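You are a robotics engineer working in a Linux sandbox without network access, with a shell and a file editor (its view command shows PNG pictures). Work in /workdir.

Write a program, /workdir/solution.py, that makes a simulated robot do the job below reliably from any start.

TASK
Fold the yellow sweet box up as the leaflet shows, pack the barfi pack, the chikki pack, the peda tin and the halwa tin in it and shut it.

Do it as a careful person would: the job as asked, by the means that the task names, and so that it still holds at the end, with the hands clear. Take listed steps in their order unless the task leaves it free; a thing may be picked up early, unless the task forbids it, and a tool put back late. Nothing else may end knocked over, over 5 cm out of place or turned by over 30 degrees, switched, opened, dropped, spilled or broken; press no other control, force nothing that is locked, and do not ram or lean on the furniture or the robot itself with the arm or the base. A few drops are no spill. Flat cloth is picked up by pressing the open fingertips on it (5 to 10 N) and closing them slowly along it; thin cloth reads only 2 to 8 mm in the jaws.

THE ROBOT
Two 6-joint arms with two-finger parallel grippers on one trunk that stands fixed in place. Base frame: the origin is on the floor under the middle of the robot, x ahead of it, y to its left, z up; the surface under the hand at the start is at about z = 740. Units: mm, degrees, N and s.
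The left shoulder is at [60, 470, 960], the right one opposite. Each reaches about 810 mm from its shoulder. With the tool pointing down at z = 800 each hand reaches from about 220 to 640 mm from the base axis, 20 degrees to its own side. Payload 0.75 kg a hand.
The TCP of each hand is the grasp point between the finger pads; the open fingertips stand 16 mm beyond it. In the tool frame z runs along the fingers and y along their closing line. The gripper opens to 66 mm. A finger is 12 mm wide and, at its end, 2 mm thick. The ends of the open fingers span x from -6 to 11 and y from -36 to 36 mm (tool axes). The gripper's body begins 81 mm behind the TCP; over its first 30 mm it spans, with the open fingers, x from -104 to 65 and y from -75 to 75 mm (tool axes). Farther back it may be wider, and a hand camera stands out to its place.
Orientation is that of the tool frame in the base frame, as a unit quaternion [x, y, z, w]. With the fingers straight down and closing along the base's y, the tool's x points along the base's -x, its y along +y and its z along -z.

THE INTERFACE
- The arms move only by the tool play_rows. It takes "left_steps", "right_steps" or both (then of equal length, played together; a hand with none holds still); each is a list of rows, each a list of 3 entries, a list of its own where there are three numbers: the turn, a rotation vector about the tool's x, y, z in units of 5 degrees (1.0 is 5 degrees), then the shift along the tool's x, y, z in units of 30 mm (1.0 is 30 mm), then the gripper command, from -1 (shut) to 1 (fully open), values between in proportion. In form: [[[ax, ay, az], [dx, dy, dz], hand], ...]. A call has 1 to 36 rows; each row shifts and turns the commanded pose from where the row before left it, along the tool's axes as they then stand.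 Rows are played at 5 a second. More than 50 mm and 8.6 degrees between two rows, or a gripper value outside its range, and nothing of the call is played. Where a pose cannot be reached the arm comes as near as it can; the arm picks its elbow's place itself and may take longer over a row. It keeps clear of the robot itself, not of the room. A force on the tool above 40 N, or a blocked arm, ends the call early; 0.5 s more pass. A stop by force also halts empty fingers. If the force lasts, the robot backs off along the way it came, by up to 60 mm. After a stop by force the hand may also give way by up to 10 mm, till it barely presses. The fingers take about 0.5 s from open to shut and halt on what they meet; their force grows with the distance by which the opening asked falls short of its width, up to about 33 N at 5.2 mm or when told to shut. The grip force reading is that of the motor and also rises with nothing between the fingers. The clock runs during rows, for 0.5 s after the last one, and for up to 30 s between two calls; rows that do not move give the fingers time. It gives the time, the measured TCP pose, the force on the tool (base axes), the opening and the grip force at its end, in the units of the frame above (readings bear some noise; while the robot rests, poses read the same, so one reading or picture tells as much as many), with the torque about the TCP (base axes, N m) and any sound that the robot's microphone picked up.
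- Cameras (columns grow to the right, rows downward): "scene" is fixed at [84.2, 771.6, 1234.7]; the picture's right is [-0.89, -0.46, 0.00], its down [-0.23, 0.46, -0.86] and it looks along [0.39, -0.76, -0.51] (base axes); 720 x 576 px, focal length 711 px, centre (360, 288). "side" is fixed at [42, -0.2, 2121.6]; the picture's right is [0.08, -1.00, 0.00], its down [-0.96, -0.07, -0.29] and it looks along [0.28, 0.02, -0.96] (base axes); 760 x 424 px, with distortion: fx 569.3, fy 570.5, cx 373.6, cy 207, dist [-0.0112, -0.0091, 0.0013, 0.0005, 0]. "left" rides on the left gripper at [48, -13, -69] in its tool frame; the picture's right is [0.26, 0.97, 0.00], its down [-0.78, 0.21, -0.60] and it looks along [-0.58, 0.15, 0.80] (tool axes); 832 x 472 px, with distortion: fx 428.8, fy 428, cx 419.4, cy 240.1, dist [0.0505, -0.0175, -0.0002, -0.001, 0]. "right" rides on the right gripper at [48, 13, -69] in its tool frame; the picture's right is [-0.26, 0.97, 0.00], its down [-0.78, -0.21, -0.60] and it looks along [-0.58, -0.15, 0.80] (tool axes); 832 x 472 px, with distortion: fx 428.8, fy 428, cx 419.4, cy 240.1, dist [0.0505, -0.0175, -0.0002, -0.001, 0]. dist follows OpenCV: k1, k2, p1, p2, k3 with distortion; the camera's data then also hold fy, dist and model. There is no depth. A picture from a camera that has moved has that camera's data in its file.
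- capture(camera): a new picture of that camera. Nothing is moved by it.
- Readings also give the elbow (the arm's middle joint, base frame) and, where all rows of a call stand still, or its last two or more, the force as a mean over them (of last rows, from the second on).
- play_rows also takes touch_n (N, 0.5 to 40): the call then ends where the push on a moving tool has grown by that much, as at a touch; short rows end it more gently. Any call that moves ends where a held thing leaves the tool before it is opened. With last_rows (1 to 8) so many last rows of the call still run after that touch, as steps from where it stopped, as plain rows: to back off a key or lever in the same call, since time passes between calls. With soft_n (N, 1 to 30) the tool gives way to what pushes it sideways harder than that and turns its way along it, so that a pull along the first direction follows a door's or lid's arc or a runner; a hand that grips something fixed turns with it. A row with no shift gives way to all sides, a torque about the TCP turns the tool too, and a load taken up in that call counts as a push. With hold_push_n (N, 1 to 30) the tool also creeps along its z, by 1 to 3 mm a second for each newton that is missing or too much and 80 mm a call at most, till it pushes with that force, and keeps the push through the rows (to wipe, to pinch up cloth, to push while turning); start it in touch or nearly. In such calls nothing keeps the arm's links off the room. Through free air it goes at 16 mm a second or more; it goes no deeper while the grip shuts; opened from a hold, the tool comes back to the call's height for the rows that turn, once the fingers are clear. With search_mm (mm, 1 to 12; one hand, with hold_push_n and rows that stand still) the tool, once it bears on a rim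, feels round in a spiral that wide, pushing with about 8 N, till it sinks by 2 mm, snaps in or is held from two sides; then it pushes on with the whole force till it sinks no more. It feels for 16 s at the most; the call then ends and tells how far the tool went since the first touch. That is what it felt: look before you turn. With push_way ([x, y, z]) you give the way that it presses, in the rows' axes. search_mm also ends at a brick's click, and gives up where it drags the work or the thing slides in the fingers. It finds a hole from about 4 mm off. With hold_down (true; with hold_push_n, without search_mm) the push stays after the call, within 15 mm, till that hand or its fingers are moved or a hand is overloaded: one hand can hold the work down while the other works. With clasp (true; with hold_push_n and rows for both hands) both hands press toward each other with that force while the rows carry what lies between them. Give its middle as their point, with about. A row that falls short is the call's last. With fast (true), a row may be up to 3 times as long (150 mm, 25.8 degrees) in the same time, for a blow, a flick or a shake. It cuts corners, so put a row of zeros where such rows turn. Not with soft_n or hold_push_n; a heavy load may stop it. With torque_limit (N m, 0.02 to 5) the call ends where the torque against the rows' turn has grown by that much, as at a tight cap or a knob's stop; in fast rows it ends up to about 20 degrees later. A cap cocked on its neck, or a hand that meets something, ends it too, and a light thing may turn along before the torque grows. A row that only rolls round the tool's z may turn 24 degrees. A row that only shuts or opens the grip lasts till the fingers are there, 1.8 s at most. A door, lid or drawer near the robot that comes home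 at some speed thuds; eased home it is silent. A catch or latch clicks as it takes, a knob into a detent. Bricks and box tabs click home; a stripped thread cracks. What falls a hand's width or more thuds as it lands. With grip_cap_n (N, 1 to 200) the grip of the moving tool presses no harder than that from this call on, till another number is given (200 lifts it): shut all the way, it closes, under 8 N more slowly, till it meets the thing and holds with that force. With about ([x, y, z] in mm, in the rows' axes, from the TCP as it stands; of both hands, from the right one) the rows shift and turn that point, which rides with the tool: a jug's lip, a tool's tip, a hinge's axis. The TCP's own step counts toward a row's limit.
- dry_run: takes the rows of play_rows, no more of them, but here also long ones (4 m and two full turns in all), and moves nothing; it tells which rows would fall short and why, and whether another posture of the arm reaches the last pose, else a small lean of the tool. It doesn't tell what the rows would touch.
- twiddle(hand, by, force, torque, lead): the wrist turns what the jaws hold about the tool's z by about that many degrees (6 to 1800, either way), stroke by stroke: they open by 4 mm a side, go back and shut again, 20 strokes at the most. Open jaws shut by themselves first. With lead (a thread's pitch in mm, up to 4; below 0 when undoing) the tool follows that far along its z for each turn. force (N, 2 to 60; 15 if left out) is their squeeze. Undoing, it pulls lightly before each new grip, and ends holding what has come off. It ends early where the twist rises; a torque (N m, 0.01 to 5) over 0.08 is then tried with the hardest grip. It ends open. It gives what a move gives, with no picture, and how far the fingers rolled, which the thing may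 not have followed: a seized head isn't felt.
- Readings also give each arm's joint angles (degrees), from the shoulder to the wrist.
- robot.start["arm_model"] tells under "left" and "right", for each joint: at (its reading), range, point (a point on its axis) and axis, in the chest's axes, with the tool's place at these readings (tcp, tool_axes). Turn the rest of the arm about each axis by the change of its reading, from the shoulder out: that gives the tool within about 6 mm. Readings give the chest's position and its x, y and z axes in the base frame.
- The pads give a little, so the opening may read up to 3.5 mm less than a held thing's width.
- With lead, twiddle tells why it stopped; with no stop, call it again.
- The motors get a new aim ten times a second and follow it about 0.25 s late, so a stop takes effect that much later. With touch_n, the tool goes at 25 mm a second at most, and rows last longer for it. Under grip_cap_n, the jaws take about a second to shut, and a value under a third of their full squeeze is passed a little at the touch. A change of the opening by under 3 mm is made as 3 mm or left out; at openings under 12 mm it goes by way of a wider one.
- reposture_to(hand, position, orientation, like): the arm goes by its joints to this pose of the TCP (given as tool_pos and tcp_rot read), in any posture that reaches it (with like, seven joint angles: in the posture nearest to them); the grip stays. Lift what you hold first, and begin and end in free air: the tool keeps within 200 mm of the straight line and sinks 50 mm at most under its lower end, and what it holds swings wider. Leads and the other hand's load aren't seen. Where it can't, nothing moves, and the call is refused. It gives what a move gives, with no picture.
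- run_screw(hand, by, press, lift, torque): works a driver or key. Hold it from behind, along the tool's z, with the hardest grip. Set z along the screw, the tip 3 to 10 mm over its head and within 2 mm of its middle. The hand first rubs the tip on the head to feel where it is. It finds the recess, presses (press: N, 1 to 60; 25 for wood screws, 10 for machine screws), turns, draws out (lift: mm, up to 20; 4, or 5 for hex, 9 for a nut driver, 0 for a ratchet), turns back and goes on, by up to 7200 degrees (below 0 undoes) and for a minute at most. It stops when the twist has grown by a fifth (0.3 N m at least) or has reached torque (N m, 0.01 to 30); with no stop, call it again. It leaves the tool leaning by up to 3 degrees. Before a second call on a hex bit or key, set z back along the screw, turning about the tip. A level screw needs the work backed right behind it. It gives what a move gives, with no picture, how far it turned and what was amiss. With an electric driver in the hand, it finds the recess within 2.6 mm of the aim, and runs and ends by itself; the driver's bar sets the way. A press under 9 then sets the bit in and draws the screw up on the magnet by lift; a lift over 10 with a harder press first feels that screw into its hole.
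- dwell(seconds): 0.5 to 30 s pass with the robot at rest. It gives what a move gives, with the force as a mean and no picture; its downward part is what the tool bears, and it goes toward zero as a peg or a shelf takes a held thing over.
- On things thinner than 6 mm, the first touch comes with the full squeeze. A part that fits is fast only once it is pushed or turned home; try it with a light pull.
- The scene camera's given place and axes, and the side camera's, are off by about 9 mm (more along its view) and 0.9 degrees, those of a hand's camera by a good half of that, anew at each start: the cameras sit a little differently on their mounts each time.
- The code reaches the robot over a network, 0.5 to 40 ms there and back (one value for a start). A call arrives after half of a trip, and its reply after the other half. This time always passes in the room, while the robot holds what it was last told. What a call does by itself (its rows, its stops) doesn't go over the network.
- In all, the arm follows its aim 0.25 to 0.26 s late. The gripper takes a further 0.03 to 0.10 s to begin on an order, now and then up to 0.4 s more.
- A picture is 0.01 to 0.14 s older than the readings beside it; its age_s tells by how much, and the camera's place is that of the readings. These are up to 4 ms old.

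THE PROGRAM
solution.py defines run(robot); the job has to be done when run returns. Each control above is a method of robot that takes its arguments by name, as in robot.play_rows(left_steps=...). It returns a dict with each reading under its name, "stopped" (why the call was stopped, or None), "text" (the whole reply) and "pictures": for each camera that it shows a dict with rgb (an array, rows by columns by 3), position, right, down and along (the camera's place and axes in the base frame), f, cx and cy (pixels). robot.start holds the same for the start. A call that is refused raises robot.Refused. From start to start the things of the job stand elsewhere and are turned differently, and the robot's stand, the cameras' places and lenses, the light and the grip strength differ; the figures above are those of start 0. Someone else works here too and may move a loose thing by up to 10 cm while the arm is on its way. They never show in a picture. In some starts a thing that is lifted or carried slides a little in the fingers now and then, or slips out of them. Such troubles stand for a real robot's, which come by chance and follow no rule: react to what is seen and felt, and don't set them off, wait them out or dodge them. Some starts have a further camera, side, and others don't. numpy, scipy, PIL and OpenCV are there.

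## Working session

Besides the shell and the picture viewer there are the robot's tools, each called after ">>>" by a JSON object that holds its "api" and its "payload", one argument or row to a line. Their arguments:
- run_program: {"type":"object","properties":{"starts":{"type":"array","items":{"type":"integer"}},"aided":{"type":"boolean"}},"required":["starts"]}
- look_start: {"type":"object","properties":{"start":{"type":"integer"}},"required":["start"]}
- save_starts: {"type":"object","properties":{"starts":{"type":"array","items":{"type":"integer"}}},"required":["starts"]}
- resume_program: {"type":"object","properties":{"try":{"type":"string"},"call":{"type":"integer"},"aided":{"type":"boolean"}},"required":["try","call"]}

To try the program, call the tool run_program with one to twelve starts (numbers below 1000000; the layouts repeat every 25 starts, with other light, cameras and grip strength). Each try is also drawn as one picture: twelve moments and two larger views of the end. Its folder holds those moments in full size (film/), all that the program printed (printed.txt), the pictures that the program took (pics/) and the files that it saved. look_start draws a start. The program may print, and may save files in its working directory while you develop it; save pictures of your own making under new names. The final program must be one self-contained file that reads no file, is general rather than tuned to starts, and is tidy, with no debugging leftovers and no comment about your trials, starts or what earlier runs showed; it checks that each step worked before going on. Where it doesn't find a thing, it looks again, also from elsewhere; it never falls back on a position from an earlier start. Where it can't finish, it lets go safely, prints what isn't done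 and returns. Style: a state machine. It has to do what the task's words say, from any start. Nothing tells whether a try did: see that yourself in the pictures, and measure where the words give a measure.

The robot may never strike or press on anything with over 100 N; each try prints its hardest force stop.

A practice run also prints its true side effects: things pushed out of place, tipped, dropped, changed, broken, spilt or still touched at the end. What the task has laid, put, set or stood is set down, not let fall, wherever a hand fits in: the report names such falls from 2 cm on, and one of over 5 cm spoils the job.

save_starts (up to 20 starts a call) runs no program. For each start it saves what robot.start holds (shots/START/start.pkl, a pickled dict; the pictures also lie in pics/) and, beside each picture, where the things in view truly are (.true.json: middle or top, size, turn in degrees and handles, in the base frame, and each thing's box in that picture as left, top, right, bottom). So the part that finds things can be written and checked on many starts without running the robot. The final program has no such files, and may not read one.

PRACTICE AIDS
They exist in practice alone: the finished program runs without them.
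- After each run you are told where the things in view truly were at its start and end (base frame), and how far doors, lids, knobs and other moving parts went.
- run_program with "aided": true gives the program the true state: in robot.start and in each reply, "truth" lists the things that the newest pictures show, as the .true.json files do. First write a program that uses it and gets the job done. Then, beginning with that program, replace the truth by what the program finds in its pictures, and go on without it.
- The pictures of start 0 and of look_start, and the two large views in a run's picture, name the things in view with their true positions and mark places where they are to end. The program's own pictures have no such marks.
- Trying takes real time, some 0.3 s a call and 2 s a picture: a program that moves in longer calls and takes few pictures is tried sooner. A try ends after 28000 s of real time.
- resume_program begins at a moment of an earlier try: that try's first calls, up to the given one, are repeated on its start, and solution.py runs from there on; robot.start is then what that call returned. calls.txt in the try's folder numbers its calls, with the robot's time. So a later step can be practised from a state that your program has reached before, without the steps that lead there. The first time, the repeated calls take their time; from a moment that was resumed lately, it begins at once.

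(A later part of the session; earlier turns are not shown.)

```bash
cd /workdir && cat src/a_geom.py src/b_arm.py src/c_rig.py
```

```text
import itertools
import re
from collections import Counter

import cv2
import numpy as np
from scipy.optimize import least_squares
from scipy.spatial.transform import Rotation

TABLE = 740.0
HANDS = ("left", "right")
SIGN = {"left": -1, "right": 1}
DOWN = np.diag([-1.0, 1.0, -1.0])
UP = np.array([0.0, 0.0, 1.0])
BENCH = 172.0           # the hands keep ahead of this x, clear of the robot's own stand
LEAFLET = 580.0         # and, over the box, short of the leaflet, which slopes back from beyond this x


class Trouble(Exception):
    """The job cannot go on."""


class Stopped(Exception):
    """The robot broke off a move."""


def other(hand):
    return HANDS[1 - HANDS.index(hand)]


# ---------------------------------------------------------------- geometry

def rot_y(a):
    c, s = cos(a), sin(a)
    return np.array([[c, 0, s], [0, 1, 0], [-s, 0, c]])


def rot_z(a):
    c, s = cos(a), sin(a)
    return np.array([[c, -s, 0], [s, c, 0], [0, 0, 1]])


def rot(vector):
    """Rotation matrix of a rotation vector in degrees."""
    return cv2.Rodrigues(np.radians(np.asarray(vector, float)))[0]


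def rot_vector(matrix):
    return np.degrees(Rotation.from_matrix(matrix).as_rotvec())


def cos(a):
    return np.cos(np.radians(a))


def sin(a):
    return np.sin(np.radians(a))


def heading(a):
    return np.array([cos(a), sin(a), 0.0])


def wrap(a):
    return (a + 180.0) % 360.0 - 180.0


def attitude(lean_x, lean_y, facing):
    """Fingers down, the body leaning towards +x and +y, the camera side at the bearing 'facing'."""
    return rot([-lean_y, lean_x, 0]) @ rot_z(facing - 180.0) @ DOWN


# ---------------------------------------------------------------- arms

UPPER, FORE, TO_TCP, TO_TIP = 305.94, 300.0, 199.7, 215.7
STIFFNESS = np.array([130.0, 250.0, 230.0, 35.0, 80.0, 15.0])       # N m per radian
# An arm's errors: joint offsets (6), camera shift (3) and turn (3), sag per N m (4), shoulder shift (3) and tilt (2).
ARM_DOUBT = np.repeat([3.0, 5.0, 0.5, 0.2, 2.0, 0.4], [6, 3, 3, 4, 3, 2])

# The hand as boxes (low and high corner) in tool axes, from the point between the fingertips.
HAND_BOXES = np.array([[(-30, -75, -122), (24, 75, -92)],           # rail
                       [(20, -28, -102), (66, 28, -74)],            # camera
                       [(-104, -28, -156), (-30, 28, -104)],        # housing
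                       [(-33, -33, -245), (33, 33, -122)]], float)  # motor and wrist
# A finger's sections: distance from its end, half width, inner and outer face.
FINGER = np.array([(0, 6, 0, 2), (20, 12, 2, 11), (40, 18, 3.5, 21), (55, 25, 5, 26), (70, 30, 6, 29), (92, 24, 8, 29)], float)


def finger_points(opening, side, sections=FINGER):
    return np.array([(x * half, side * (opening / 2 + y), -back) for back, half, inner, outer in sections
                     for x in (-1, 1) for y in (inner, outer)])


def hand_points(opening):
    """Points spread over the hand's outside, in tool axes."""
    points = [finger_points(opening, -1), finger_points(opening, 1)]
    for low, high in HAND_BOXES:
        grid = [np.linspace(a, b, int((b - a) / 30) + 2) for a, b in zip(low, high)]
        points.append(np.stack(np.meshgrid(*grid), -1).reshape(-1, 3))
    return np.vstack(points)


def distance_to_hand(points, tip, tool, opening):
    """Distance of each point from a hand at that pose; 0 or less inside it."""
    p = (points - tip) @ tool
    middle, half = HAND_BOXES.mean(1), (HAND_BOXES[:, 1] - HAND_BOXES[:, 0]) / 2
    gaps = np.abs(p[:, None] - middle) - half
    body = (np.linalg.norm(np.maximum(gaps, 0), axis=2) + np.minimum(gaps.max(2), 0)).min(1)
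    back, across = -p[:, 2], np.abs(p[:, 1]) - opening / 2
    width, inner, outer = (np.interp(back, FINGER[:, 0], FINGER[:, k]) for k in (1, 2, 3))
    gaps = np.c_[np.abs(p[:, 0]) - width, np.maximum(inner - across, across - outer), np.maximum(-back, back - 92)]
    return np.minimum(body, np.linalg.norm(np.maximum(gaps, 0), axis=1) + np.minimum(gaps.max(1), 0))


def shoulder(hand):
    return np.array([60.0, -470.0 * SIGN[hand], 960.0])


def forward(hand, q):
    """Wrist point, tool axes, elbow point and joint axes at the joint angles q."""
    s = SIGN[hand]
    waist = rot_z(s * q[0])
    elbow = shoulder(hand) + waist @ rot_y(q[1]) @ [60.0, 0, 300.0]
    fore = waist @ rot_y(q[1] + q[2])
    rolled = fore @ rot_z(s * q[3])
    tool = rolled @ rot_y(q[4]) @ rot_z(s * q[5])
    axes = np.array([[0, 0, s], waist[:, 1], waist[:, 1], s * fore[:, 2], rolled[:, 1], s * tool[:, 2]])
    return elbow + FORE * fore[:, 2], tool, elbow, axes


def inverse(hand, wrist, tool, near=None):
    """Joint angles for a wrist point and tool axes; a point too far off is pulled into reach."""
    s = SIGN[hand]
    d = wrist - shoulder(hand)
    length = np.linalg.norm(d)
    bearing, slope = np.degrees(np.arctan2(d[1], d[0])), np.degrees(np.arccos(d[2] / length))
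    length = np.clip(length, 60.0, UPPER + FORE - 4)
    upper = slope - np.degrees(np.arccos((UPPER ** 2 + length ** 2 - FORE ** 2) / (2 * UPPER * length)))
    fore = slope + np.degrees(np.arccos((FORE ** 2 + length ** 2 - UPPER ** 2) / (2 * FORE * length)))
    w = (rot_z(bearing) @ rot_y(fore)).T @ tool
    q = np.array([s * bearing, upper - 11.31, fore - upper + 11.31,
                  s * np.degrees(np.arctan2(w[1, 2], w[0, 2])),
                  np.degrees(np.arccos(np.clip(w[2, 2], -1, 1))),
                  s * np.degrees(np.arctan2(w[2, 1], -w[2, 0]))])
    if near is not None:
        other = np.r_[q[:3], wrap(q[3] + 180), -q[4], wrap(q[5] + 180)]
        if np.abs(other - near).sum() < np.abs(q - near).sum():
            return other
    return q


def joint_room(q):
    """How far the joints are from their ends, from the stretched arm and from the straight wrist."""
    return min(2 * (68 - q[1]), q[2] - 28, 168 - abs(q[3]), 1.5 * (q[4] - 10), 1.5 * (120 - q[4]), 1.5 * (170 - abs(q[5])))


def gravity_torque(hand, q):
    wrist, tool, elbow, axes = forward(hand, q)
    top = shoulder(hand)
    moments = [0.8 * (elbow - top) / 2 + 0.7 * ((elbow + wrist) / 2 - top) + wrist + 90 * tool[:, 2] - top,
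               0.7 * (wrist - elbow) / 2 + wrist + 90 * tool[:, 2] - elbow, 90 * tool[:, 2], 90 * tool[:, 2]]
    return np.array([0.0] + [9.81e-3 * (m[0] * a[1] - m[1] * a[0]) for m, a in zip(moments, axes[1:5])] + [0.0])


class Arm:
    """One arm: what it reads, where it truly is, and the rows that bring its fingertips to a pose."""

    def __init__(self, hand, reading):
        self.hand = hand
        self.errors = np.zeros(len(ARM_DOUBT))
        self.lead_up = np.array([0.12, -0.16, 0.18, 0.13, 0.07, 0.3])
        self.lead_down = np.array([-0.12, -1.58, -0.6, -0.17, -0.29, -0.3])
        self.going_up = np.zeros(6, bool)
        self.run = np.zeros(6)          # how far each joint has gone since it last turned back
        self.opening = reading[hand + "_width"]
        self.read(reading)
        self.adopt()
        self.commanded = (self.read_tcp, self.read_tool)

    def read(self, reading):
        listed = np.array(reading[self.hand + "_joint angles"], float)[[0, 1, 3, 4, 5, 6]]
        self.read_tool = Rotation.from_quat(reading[self.hand + "_tcp_rot"]).as_matrix()
        self.read_tcp = np.array(reading[self.hand + "_tool_pos"], float)
        self.q = listed
        self.width = reading[self.hand + "_width"]
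        self.squeeze = reading[self.hand + "_gripper_force"]
        self.force = np.array(reading[self.hand + "_wrist_force"], float)

    def adopt(self):
        """After a stop the robot holds the arm where it is: take the command that would do that for the present one."""
        self.commanded = self.command(self.q, (self.lead_up + self.lead_down) / 2)
        self.aim, self.push = self.q.copy(), np.zeros(3)
        self.lost = True                # the command is only known roughly, until the arm is sent to a pose outright

    def command(self, q, lead):
        """The TCP pose to ask for so that the joints, led by that much and sagging under the arm's weight, come to q."""
        sag = (0, 0.15, 0.1, 0.8, 0.24, 0) * (gravity_torque(self.hand, q) - (0, 6.5, 3.3, 0, 0, 0))
        wrist, tool, _, _ = forward(self.hand, q + lead - sag)
        return wrist + TO_TCP * tool[:, 2], tool

    def deviation(self, q, errors):
        return errors[:6] + np.r_[0, errors[12:16], 0] * gravity_torque(self.hand, q)

    def wrist(self, q, errors):
        """True wrist point and tool axes at these joint readings."""
        wrist, tool, _, _ = forward(self.hand, q + self.deviation(q, errors))
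        top, tilt = shoulder(self.hand), rot([*errors[19:21], 0])
        return top + errors[16:19] + tilt @ (wrist - top), tilt @ tool

    def tip(self, q):
        """True place of the point between the fingertips, and the true tool axes."""
        wrist, tool = self.wrist(q, self.errors)
        return wrist + TO_TIP * tool[:, 2], tool

    def joints_for(self, tip, tool, near=None):
        top, tilt = shoulder(self.hand), rot([*self.errors[19:21], 0])
        wrist = top + tilt.T @ (tip - TO_TIP * tool[:, 2] - top - self.errors[16:19])
        true = inverse(self.hand, wrist, tilt.T @ tool, near)
        return true - self.deviation(true - self.errors[:6], self.errors)

    def strain(self, q, force):
        """How far the soft joints must be commanded past q for the fingertips to push with that force."""
        wrist, tool, elbow, axes = forward(self.hand, q)
        levers = wrist + TO_TIP * tool[:, 2] - np.array([shoulder(self.hand)] * 2 + [elbow] + [wrist] * 3)
        return np.degrees(np.cross(axes, levers) @ force / 1000 / STIFFNESS)

    def row(self, q, opening, push):
        """The row that takes the joints on to q, leading each by what its friction holds it back."""
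        strain = self.strain(q, push)
        change = np.where(np.abs(q - self.aim) > 0.03, q - self.aim, strain - self.strain(q, self.push))
        going_up = np.where(np.abs(change) > 0.03, change > 0, self.going_up)
        self.run = np.where(going_up == self.going_up, self.run, 0) + np.abs(q - self.aim)
        self.going_up = going_up
        (old_tcp, old_tool), (tcp, tool) = self.commanded, self.command(q, np.where(going_up, self.lead_up, self.lead_down) + strain)
        shift, turn = old_tool.T @ (tcp - old_tcp), rot_vector(old_tool.T @ tool)
        part = 1 / max(1.0, np.linalg.norm(shift) / 49, np.linalg.norm(turn) / 8.5)
        self.commanded = (old_tcp + old_tool @ shift * part, old_tool @ rot(turn * part))
        self.aim, self.opening, self.push = q, opening, push
        return [(turn * part / 5).tolist(), (shift * part / 30).tolist(), float(np.clip(opening / 33.0 - 1, -1, 1))]

    def learn(self, gain):
        """After a move through free air, correct the leads by what the joints have missed."""
        miss = np.clip(self.aim - self.q, -1.0, 1.0) * np.where(self.run > 1.5, gain, 0.0)
        self.lead_up = self.lead_up + miss * np.where(self.going_up, 1.0, 0.6)
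        self.lead_down = self.lead_down + miss * np.where(self.going_up, 0.6, 1.0)


class Spot:
    """Where a hand is to be: the point between its fingertips, its axes, its opening and its push (N)."""

    def __init__(self, tip, tool, opening, push=(0.0, 0.0, 0.0)):
        self.tip, self.tool, self.opening = np.asarray(tip, float), tool, float(opening)
        self.push = np.asarray(push, float)

    def but(self, shift=(0, 0, 0), opening=None, push=None):
        return Spot(self.tip + shift, self.tool, self.opening if opening is None else opening,
                    self.push if push is None else push)

    def towards(self, end, part):
        turn = rot_vector(self.tool.T @ end.tool)
        return Spot(self.tip + (end.tip - self.tip) * part, self.tool @ rot(turn * part),
                    self.opening + (end.opening - self.opening) * part, self.push + (end.push - self.push) * part)

    def rows_to(self, end, step):
        turn = np.linalg.norm(rot_vector(self.tool.T @ end.tool))
        return int(max(np.linalg.norm(end.tip - self.tip) / step, turn / 5, np.linalg.norm(end.push - self.push) / 8,
                       abs(end.opening - self.opening) / 25)) + 1

    def points(self):
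        return self.tip + hand_points(self.opening) @ self.tool.T

    def distance(self, points):
        return distance_to_hand(points, self.tip, self.tool, self.opening).min()


class Rig:
    """Both arms: moves them through spots and keeps their readings."""

    def __init__(self, robot):
        self.robot = robot
        self.reply, self.clicks = robot.start, 0
        self.arms = {hand: Arm(hand, robot.start) for hand in HANDS}

    def aimed(self, hand):
        arm = self.arms[hand]
        return Spot(*arm.tip(arm.aim), arm.opening, arm.push)

    def actual(self, hand):
        arm = self.arms[hand]
        return Spot(*arm.tip(arm.q), arm.width)

    def line_steps(self, paths, step):
        """Joint angles, opening and push, row by row, for hands that pass through their spots in time together."""
        spots = {hand: [self.aimed(hand)] + list(path) for hand, path in paths.items()}
        steps = {hand: [] for hand in paths}
        for k in range(max(len(path) for path in paths.values())):
            legs = {hand: (path[min(k, len(path) - 1)], path[min(k + 1, len(path) - 1)]) for hand, path in spots.items()}
            count = max(start.rows_to(end, step) for start, end in legs.values())
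            for hand, (start, end) in legs.items():
                arm = self.arms[hand]
                for i in range(1, count + 1):
                    spot = start.towards(end, i / count)
                    q = arm.joints_for(spot.tip, spot.tool, steps[hand][-1][0] if steps[hand] else arm.aim)
                    steps[hand].append((q, spot.opening, spot.push))
        return steps

    def joint_steps(self, hand, spot, swerve):
        """The same for a hand whose joints all turn evenly, except that it keeps its height, keeps off the stand
        and swerves that far to its own side."""
        arm, start = self.arms[hand], self.aimed(hand)
        change = arm.joints_for(spot.tip, spot.tool) - arm.aim
        count = int(max(np.linalg.norm(spot.tip - start.tip) / 30, np.abs(change[3:]).sum() / 7, np.abs(change[:3]).sum() / 4)) + 1
        count, steps = count + swerve // 15, []
        for part in np.arange(1, count + 1) / count:
            q = arm.aim + change * part
            passed, bow = Spot(*arm.tip(q), spot.opening), sin(180 * part)
            shift = np.array([max(0.0, BENCH + 5 + 30 * bow - passed.points()[:, 0].min()), -SIGN[hand] * swerve * bow,
                              max(0.0, min(start.tip[2], spot.tip[2]) - passed.tip[2])])
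            steps.append((arm.joints_for(passed.tip + shift, passed.tool, q) if np.abs(shift).max() > 1 else q, spot.opening, spot.push))
        return steps

    def steps_past(self, hand, spot):
        """Joint steps that swerve no more than it takes to keep off the other hand."""
        resting = self.aimed(other(hand)).points()
        least = min(12.0, spot.distance(resting) - 3, self.aimed(hand).distance(resting) - 3)
        for swerve in (0, 30, 60, 90):
            steps = self.joint_steps(hand, spot, swerve)
            if all(Spot(*self.arms[hand].tip(q), opening).distance(resting) > least for q, opening, _ in steps):
                break
        return steps

    def play(self, steps, free=False, loaded=False, **options):
        """Plays the steps. Card that slips from between the fingers stops the robot too: unless loaded, it goes on from there."""
        count, done = max(len(path) for path in steps.values()) + 1, 0
        while done < count:
            rows = {hand + "_steps": [self.arms[hand].row(*path[min(i, len(path) - 1)])
                                      for i in range(done, min(count, done + 36))] for hand, path in steps.items()}
            self.note(self.robot.play_rows(**rows, **options))
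            why = self.reply["stopped"] or ("out of reach" in self.reply["text"] and "a pose was out of reach")
            if not why:
                done += 36
                continue
            holding = {hand: [(arm.aim, arm.opening, arm.push)] for hand, arm in self.arms.items() if hand not in steps and arm.push.any()}
            for arm in self.arms.values():
                arm.adopt()
            slip = re.search(r"row (\d+).*held thing left", why)
            if loaded or not slip:
                raise Stopped(why)
            if holding:
                self.play(holding)
            done += int(slip[1])
        for hand in steps:
            if free and not self.arms[hand].lost:
                self.arms[hand].learn(0.3)

    def move(self, paths, step=20.0, **options):
        self.play(self.line_steps(paths, step), **options)

    def go(self, hand, *spots, **options):
        self.move({hand: spots}, **options)

    def rise(self, hands, height):
        """Stop pushing, then go straight up until the fingertips are that high above the table."""
        spots = {hand: self.aimed(hand).but(push=(0, 0, 0)) for hand in hands}
        paths = {hand: [spot, spot.but(UP * (TABLE + height - spot.tip[2]))] for hand, spot in spots.items()
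                 if spot.tip[2] < TABLE + height - 5}
        if paths:
            self.move(paths)

    def travel(self, spots):
        """Through free air, joint by joint."""
        self.play({hand: self.joint_steps(hand, spot, 0) if len(spots) > 1 else self.steps_past(hand, spot)
                   for hand, spot in spots.items()}, free=True)
        for hand in spots:
            arm = self.arms[hand]
            if arm.lost:
                tcp, tool = arm.commanded
                self.note(self.robot.reposture_to(hand=hand, position=tcp.tolist(),
                                                  orientation=Rotation.from_matrix(tool).as_quat().tolist()))
                arm.lost = False

    def room(self, hand, spots, others=(), enough=-np.inf):
        """The least that the spots leave to the joints' ends, the table, the stand and the other things."""
        arm, least, q = self.arms[hand], np.inf, np.zeros(6)
        for spot in spots:
            points, q = spot.points(), q + wrap(arm.joints_for(spot.tip, spot.tool) - q)
            least = min(least, joint_room(q), points[48:, 2].min() - TABLE - 8,
                        points[:, 0].min() - BENCH, *(spot.distance(body) - 5 for body in others))
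            if least <= enough:
                break
        return least

    def choose(self, hand, spots_for, choices, others=None, least=-np.inf, ample=12.0):
        """The earliest of the choices whose spots leave ample room, else the one that leaves most, if that is enough."""
        others = [self.aimed(other(hand)).points()] if others is None else others
        best = (least, None)
        for choice in choices:
            room = self.room(hand, spots_for(choice), others, best[0])
            if room > best[0]:
                best = (room, choice)
            if room > ample:
                break
        return best[1]

    def wait(self, seconds):
        self.note(self.robot.dwell(seconds=seconds))

    def note(self, reply):
        self.reply = reply
        self.clicks += reply["text"].count("click")
        for arm in self.arms.values():
            arm.read(reply)


class Frame:
    """The box's frame on the table: x across it away from the robot, y towards the lid, z up."""

    def __init__(self, x, y, yaw, lid_side):
        self.origin = np.array([x, y, TABLE])
        self.yaw, self.lid_side = yaw, lid_side
        self.axes = rot_z(yaw) @ np.diag([1.0, lid_side, 1.0])

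    def place(self, points):
        return self.origin + np.asarray(points, float) @ self.axes.T

    def local(self, points):
        return (points - self.origin) @ self.axes

    def towards(self, end, part):
        x, y, _ = self.origin + (end.origin - self.origin) * part
        return Frame(x, y, self.yaw + (end.yaw - self.yaw) * part, self.lid_side)

    def tool(self, lean_x, lean_y, facing):
        return rot_z(self.yaw) @ attitude(lean_x, lean_y * self.lid_side, facing * self.lid_side)

    def spot(self, point, pose, opening=0.0, push=(0, 0, 0)):
        return Spot(self.place(point), self.tool(*pose), opening, self.axes @ push)
```

```bash
cd /workdir && cat src/d_box.py src/h_porter.py src/f_eyes.py
```

```text
# ---------------------------------------------------------------- the box

def mirrored(outline):
    return [(-x, y) for x, y in outline]


def whole(half):
    return half + mirrored(half)[::-1]


def list_panels():
    """Each panel's parent, a point of its crease, the way out from the crease, and its outline on the flat blank."""
    panels = {
        "base": (None, (0, 0), (1, 0), whole([(81.6, -71.6), (81.6, 71.6)])),
        "front": ("base", (0, -71.6), (0, -1), whole([(83.1, -71.6), (83.1, -122.6)])),
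        "top": ("front", (0, -122.6), (0, -1), whole([(78.2, -122.6), (78.2, -129.4)])),
        "inner": ("top", (0, -129.4), (0, -1),
                  whole([(78, -129.4), (75, -176.7), (61, -176.7), (59.5, -179.8), (28.5, -179.8), (27, -176.7)])),
        "back": ("base", (0, 71.6), (0, 1), whole([(80.6, 71.6), (80.6, 122.6)])),
        "lid": ("back", (0, 122.6), (0, 1), whole([(77.1, 122.6), (77.1, 255.6)])),
        "flap": ("lid", (0, 255.6), (0, 1), whole([(72, 255.6), (60, 297.8)]))}
    for name, s in (("far", 1), ("near", -1)):
        for part, parent, (x, y), (dx, dy), outline in (
                ("side", "base", (81.6, 0), (1, 0), [(81.6, -68.2), (132.6, -68.2), (132.6, 68.2), (81.6, 68.2)]),
                ("front ear", name + " side", (107, -68.2), (0, -1),
                 [(84.3, -68.2), (84.3, -126.8), (120, -126.8), (130, -107), (130, -68.2)]),
                ("back ear", name + " side", (107, 68.2), (0, 1),
                 [(84.3, 68.2), (84.3, 125.3), (120, 125.3), (130, 106), (130, 68.2)]),
                ("wing", "lid", (77.1, 204), (1, 0),
                 [(77.1, 127.8), (88, 131.5), (99, 141), (110, 157), (119.4, 176), (119.4, 232), (77.1, 248.3)])):
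            panels[name + " " + part] = (parent, (s * x, y), (s * dx, dy), outline if s > 0 else mirrored(outline))
    return panels


PANELS = list_panels()
CREASES = [name for name in PANELS if name != "base"]
EARS = [name for name in PANELS if name.endswith("ear")]
CARD = 3.0
SLOT = [(26.7, -65.8), (63.2, -65.8), (63.2, -61.3), (26.7, -61.3)]


def folded(angles):
    """For each panel, the turn and the shift that take it from the flat blank to its place in the box's frame."""
    places = {}
    for name, (parent, point, out, _) in PANELS.items():
        turn, shift = places[parent] if parent else (np.eye(3), np.zeros(3))
        pivot = np.array([*point, CARD / 2])
        own = rot(np.array([out[1], -out[0], 0.0]) * angles.get(name, 0.0))
        places[name] = (turn @ own, shift + turn @ (pivot - own @ pivot))
    return places


def rim(outline, step):
    """Points along an outline on the flat blank."""
    corners = np.array(outline, float)
    points = [np.linspace(a, b, int(np.linalg.norm(b - a) / step) + 1, endpoint=False)
              for a, b in zip(corners, np.roll(corners, -1, 0))]
    return np.c_[np.vstack(points), np.full(sum(map(len, points)), CARD / 2)]


def spread(name):
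    """Points all over a panel, on the flat blank."""
    points = rim(PANELS[name][3], 12.0)
    return np.vstack([points.mean(0) + (points - points.mean(0))[::step] / step for step in (1, 2, 4)])


SPREADS = {name: spread(name) for name in PANELS}


def surface(frame, angles):
    """Points all over the box, in the base frame."""
    return frame.place(np.vstack([SPREADS[name] @ turn.T + shift for name, (turn, shift) in folded(angles).items()]))


class Porter:
    """Takes the sweets from place to place."""

    def __init__(self, hands, eyes, sweets, leaflet):
        self.hands, self.rig, self.eyes, self.sweets, self.leaflet = hands, hands.rig, eyes, sweets, leaflet

    def obstacles(self, sweet):
        """Points of all that stands up from the table, but for that sweet."""
        box = self.hands.surface()
        return np.vstack([box[box[:, 2] > TABLE + 6], self.leaflet, [0, 0, 0]] + [each.surface() for each in self.sweets if each is not sweet])

    @staticmethod
    def grasp(sweet, pose, place, yaw, floor=0.0):
        tool = rot_z(yaw) @ attitude(*pose)
        return Spot(np.r_[place, TABLE + floor + sweet.height / 2] + (sweet.height / 2 - 6) * tool[:, 2], tool, sweet.width)

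    def plan(self, sweet, goals, leans, floor):
        """The hand's spots for taking the sweet and for leaving it at one of the goals (place and heading); or None."""
        obstacles = self.obstacles(sweet)

        def ends(choice):
            pose, yaw, goal = choice
            return self.grasp(sweet, pose, sweet.place, yaw), self.grasp(sweet, pose, *goal, floor)

        def spots(choice):
            start, end = ends(choice)
            yield from (start.but(UP * lift, 66) for lift in (0, 40, 90))
            yield from (end.but(opening=0), end.but(UP * 70))
            yield from self.route(sweet, start, end, obstacles)

        yaws = range(0, 360, 30) if sweet.round else (sweet.yaw, sweet.yaw + 180)
        choices = [((along, across, facing), yaw, (place, yaw if turned is None else turned)) for along, across in leans
                   for place, turned in goals for yaw in sorted(yaws, key=lambda yaw: abs(wrap(yaw - (turned or 0))))
                   for facing in (180, 0)]
        choice = self.rig.choose(hand_for(sweet.place), spots, choices, [obstacles], 0.0, 4.9)
        return choice and (*ends(choice), choice[2][0], choice[2][1] - choice[1])

    @staticmethod
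    def route(sweet, start, end, obstacles):
        """Spots along which the held sweet goes from above its start to above its end, no higher than it must."""
        count = start.rows_to(end, 25.0) + 1
        spots, lifts = [start.towards(end, part) for part in np.linspace(0, 1, count)], []
        for spot in spots:
            away = np.linalg.norm(obstacles[:, :2] - spot.tip[:2], axis=1)
            lift = np.max(obstacles[away < sweet.radius + 12, 2] - TABLE + 12, initial=18)
            while spot.but(lift * UP).distance(np.vstack([obstacles[away < 200], [0, 0, 0]])) < 10:
                lift += 10
            lifts.append(lift)
        return [spot.but(max(lifts[max(k - 1, 0):k + 2]) * UP) for k, spot in enumerate(spots)]

    def carry(self, sweet, plan):
        """Picks the sweet up and sets it down as planned."""
        rig, hand, (start, end, place, turn) = self.rig, hand_for(sweet.place), plan
        self.hands.approach(hand, start.but(36 * UP, 66))
        start = start.but(self.offset(hand, sweet))
        rig.go(hand, start.but(24 * UP, 66), start.but(opening=66), step=6)
        if rig.actual(hand).tip[2] > start.tip[2] + 7:
            raise Stopped("the fingers came down on something")
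        rig.go(hand, start.but(opening=0), start.but(opening=0), grip_cap_n=12)
        if not self.holds(hand, sweet):
            raise Stopped("the fingers missed the " + sweet.name)
        end = end.but(UP * (rig.actual(hand).tip[2] - start.tip[2]))
        sweet.held_by = hand
        rig.go(hand, *[spot.but(opening=0) for spot in self.route(sweet, start, end, self.obstacles(sweet))], step=26, free=True, loaded=True)
        if not self.holds(hand, sweet):
            raise Stopped("the " + sweet.name + " slipped out")
        sweet.place, sweet.yaw = place, sweet.yaw + turn
        rig.go(hand, end.but(14 * UP, 0), step=12, free=True)
        rig.go(hand, end.but(opening=0), end.but(opening=0, push=-2.5 * UP), step=4)
        self.release(sweet, end)

    def offset(self, hand, sweet):
        """How far the sweet is from its known place, as the hand above it sees it; nothing if the fingers hide too much."""
        for miss, pose in sweet.finds(self.eyes.take(hand)):
            if np.linalg.norm(pose[:2] - sweet.place) < 13 and (sweet.round or abs(wrap(2 * (pose[2] - sweet.yaw))) < 20):
                return np.r_[pose[:2] - sweet.place, 0] * (miss < 2.4)
        raise Stopped("the " + sweet.name + " is no longer where it was seen")

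    def holds(self, hand, sweet):
        return sweet.width - 9 < self.rig.arms[hand].width < sweet.width + 9

    def release(self, sweet, spot):
        hand, sweet.held_by = sweet.held_by, None
        opened = spot.but(opening=self.rig.arms[hand].width + 8)
        self.rig.go(hand, opened, opened, opened.but(UP * (TABLE + 75 - spot.tip[2])), step=10, grip_cap_n=200)

    def set_down(self, sweet):
        """After a stop: lowers the sweet where it is, if it is still in the fingers, until it rests on something."""
        rig, hand = self.rig, sweet.held_by
        spot = rig.actual(hand).but(opening=0)
        sweet.place = spot.tip[:2]
        while self.holds(hand, sweet) and rig.actual(hand).tip[2] < spot.tip[2] + 4 and spot.tip[2] > TABLE + 3:
            spot = spot.but(-UP * min(8.0, spot.tip[2] - TABLE - 2))
            rig.go(hand, spot, step=4)
        self.release(sweet, rig.actual(hand))

    def draw_in(self, sweet):
        """Slides a sweet that is too far off for a grasp towards the shoulder, with the shut fingers on its top."""
        rig, hand = self.rig, hand_for(sweet.place)
        top = np.r_[sweet.place, TABLE + sweet.height]
        way = (shoulder(hand) - top) * (1, 1, 0)
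        way /= np.linalg.norm(way)
        bearing = np.degrees(np.arctan2(way[1], way[0]))

        def spot(pose, drawn, lift, push=(0, 0, 0)):
            return Spot(top + drawn * way + lift * UP, rot_z(bearing) @ attitude(*pose), 0, push)

        pose = rig.choose(hand, lambda pose: [spot(pose, 0, 0), spot(pose, 0, 65), spot(pose, 90, 0)],
                          [(lean, across, facing) for across in (0, 15, -15, 30, -30) for lean in (20, 30, 40, 50)
                           for facing in (0, 90, 270)], [self.obstacles(sweet)])
        self.hands.approach(hand, spot(pose, 0, 10))
        rig.go(hand, spot(pose, 0, 0), spot(pose, 0, 0, -4 * UP), spot(pose, 90, 0, -4 * UP), spot(pose, 90, 15), step=6)
        sweet.place = sweet.place + 90 * way[:2]


def hand_for(place):
    return "left" if place[1] > 0 else "right"


class Eyes:
    """Takes pictures, and keeps what is known of the cameras' true places."""

    def __init__(self, rig):
        self.rig = rig
        self.mounts = {}
        for hand, arm in rig.arms.items():
            picture = rig.robot.start["pictures"][hand]
            self.mounts[hand] = (arm.read_tool.T @ (np.array(picture["position"]) - arm.read_tcp) + TO_TCP * UP,
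                                 arm.read_tool.T @ camera_axes(picture))
        picture = rig.robot.start["pictures"]["scene"]
        self.scene = (np.array(picture["position"], float), camera_axes(picture))
        self.finger_margin = 45

    def camera(self, hand, q, errors=None):
        """Place and axes of a hand's camera at these joint readings."""
        arm = self.rig.arms[hand]
        errors = arm.errors if errors is None else errors
        wrist, tool = arm.wrist(q, errors)
        shift, axes = self.mounts[hand]
        return wrist + tool @ (shift + errors[6:9]), tool @ rot(errors[9:12]) @ axes

    def spot(self, hand, target, bearing, slope, distance, roll=0.0):
        """The spot from which the hand's camera, at that bearing and slope from the target, sees it beyond the fingers."""
        shift, axes = self.mounts[hand]
        eye = target + distance * (sin(slope) * heading(bearing) + cos(slope) * UP)
        along, right = -sin(slope - 9) * heading(bearing) - cos(slope - 9) * UP, heading(bearing + 90)
        tool = rot(along * roll) @ np.array([right, np.cross(along, right), along]).T @ axes.T
        return Spot(eye - tool @ (shift - TO_TIP * UP), tool, 66)

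    def survey(self, hand, frame, count):
        """Spots all over the flat blank with joint angles as unlike as may be, in the order of the wrist's roll."""
        spots = [self.spot(hand, frame.place((0, y, 0)), *sight) for y in (-60, 50, 160)
                 for sight in itertools.product(range(0, 360, 30), (16, 38, 60), (230, 320), (-18, 0, 18))]
        spots = [spot for spot in spots if spot.tip[2] > TABLE + 75 and SIGN[hand] * spot.tip[1] < 150
                 and (spot.points() @ (1, 0, -0.55)).max() < LEAFLET - 0.55 * TABLE - 30
                 and spot.points()[:, 0].min() > BENCH + 25 and self.rig.room(hand, [spot]) > 15]
        joints = np.array([self.rig.arms[hand].joints_for(spot.tip, spot.tool) for spot in spots])
        scaled, chosen = joints / joints.std(0), [int(joints[:, 5].argmin())]
        while len(chosen) < count:
            chosen.append(int(np.linalg.norm(scaled[:, None] - scaled[chosen], axis=2).min(1).argmax()))
        return [spots[k] for k in sorted(chosen, key=lambda k: joints[k, 5])]

    def take(self, name, doubt=(1.0, 0.15)):
        return self.view(name, self.rig.robot.capture(camera=name)["pictures"][name], doubt)

    def view(self, name, picture, doubt):
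        view = View(picture, *(self.camera(name, self.rig.arms[name].q) if name in HANDS else self.scene), doubt)
        ball = 42.0 * np.vstack([np.eye(3), -np.eye(3)])
        for hand, arm in self.rig.arms.items():
            spot = self.rig.actual(hand)
            for side in (-1, 1):
                for k in range(len(FINGER) - 1):
                    view.hide(spot.tip + finger_points(spot.opening, side, FINGER[k:k + 2]) @ spot.tool.T,
                              self.finger_margin if hand == name else 5)
            if hand != name:
                wrist, _, elbow, _ = forward(hand, arm.q + arm.errors[:6])
                for body in (spot.points()[48:], np.vstack([wrist + ball, elbow + ball]), np.vstack([elbow + ball, shoulder(hand) + ball])):
                    view.hide(body, 5)
        return view

    def calibrate(self, sightings, frame, scene_view):
        """Finds the arms' and cameras' errors, and returns the blank's true place, from where the cameras stood over it."""
        def misses(values):
            true = Frame(*values[-3:], frame.lid_side)
            back = frame.axes @ true.axes.T
            errors, result = dict(zip(HANDS, values[:-3].reshape(2, -1))), []
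            for hand, q, (seen_position, seen_axes), weights in sightings:
                position, axes = self.camera(hand, q, errors[hand])
                miss = weights @ np.r_[frame.place(true.local(position)) - seen_position, rot_vector(back @ axes @ seen_axes.T)]
                result.append(miss / (1 + miss @ miss / 25) ** 0.4 if robust else miss)
            return np.r_[np.concatenate(result), values[:-3] / np.tile(ARM_DOUBT, 2)]

        values = np.r_[np.zeros(2 * len(ARM_DOUBT)), frame.origin[:2], frame.yaw]
        for robust in (False, True):
            values = least_squares(misses, values, max_nfev=8, xtol=1e-4).x
        for arm, errors in zip(self.rig.arms.values(), values[:-3].reshape(2, -1)):
            arm.errors = errors
        frame = Frame(*values[-3:], frame.lid_side)
        scene_view.doubt = np.repeat([9.0, 0.9], 3)
        seen = sighting(scene_view, frame)
        self.scene, self.finger_margin = seen[0] if seen else self.scene, 12
        return frame


def camera_axes(picture):
    u, _, v = np.linalg.svd(np.array([picture["right"], picture["down"], picture["along"]], float).T)
    return u @ v


def sighting(view, frame):
    """The camera's pose as the flat blank shows it, and the weights of its errors; None if the blank doesn't fit."""
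    fit = Fit([view], frame, {}, (0.01, 0.01, 0.01), {})
    fit.search()
    fit.refine((40, 30, 24, 16, 12, 8, 6, 4, 4))
    if fit.agreement < 0.7:
        return None
    spread = np.linalg.inv(fit.information + np.diag(view.doubt ** -2.0)) + np.diag(np.repeat([0.5, 0.1], 3) ** 2)
    return view.pose(fit.values[-6:]), np.linalg.inv(np.linalg.cholesky(spread))
```

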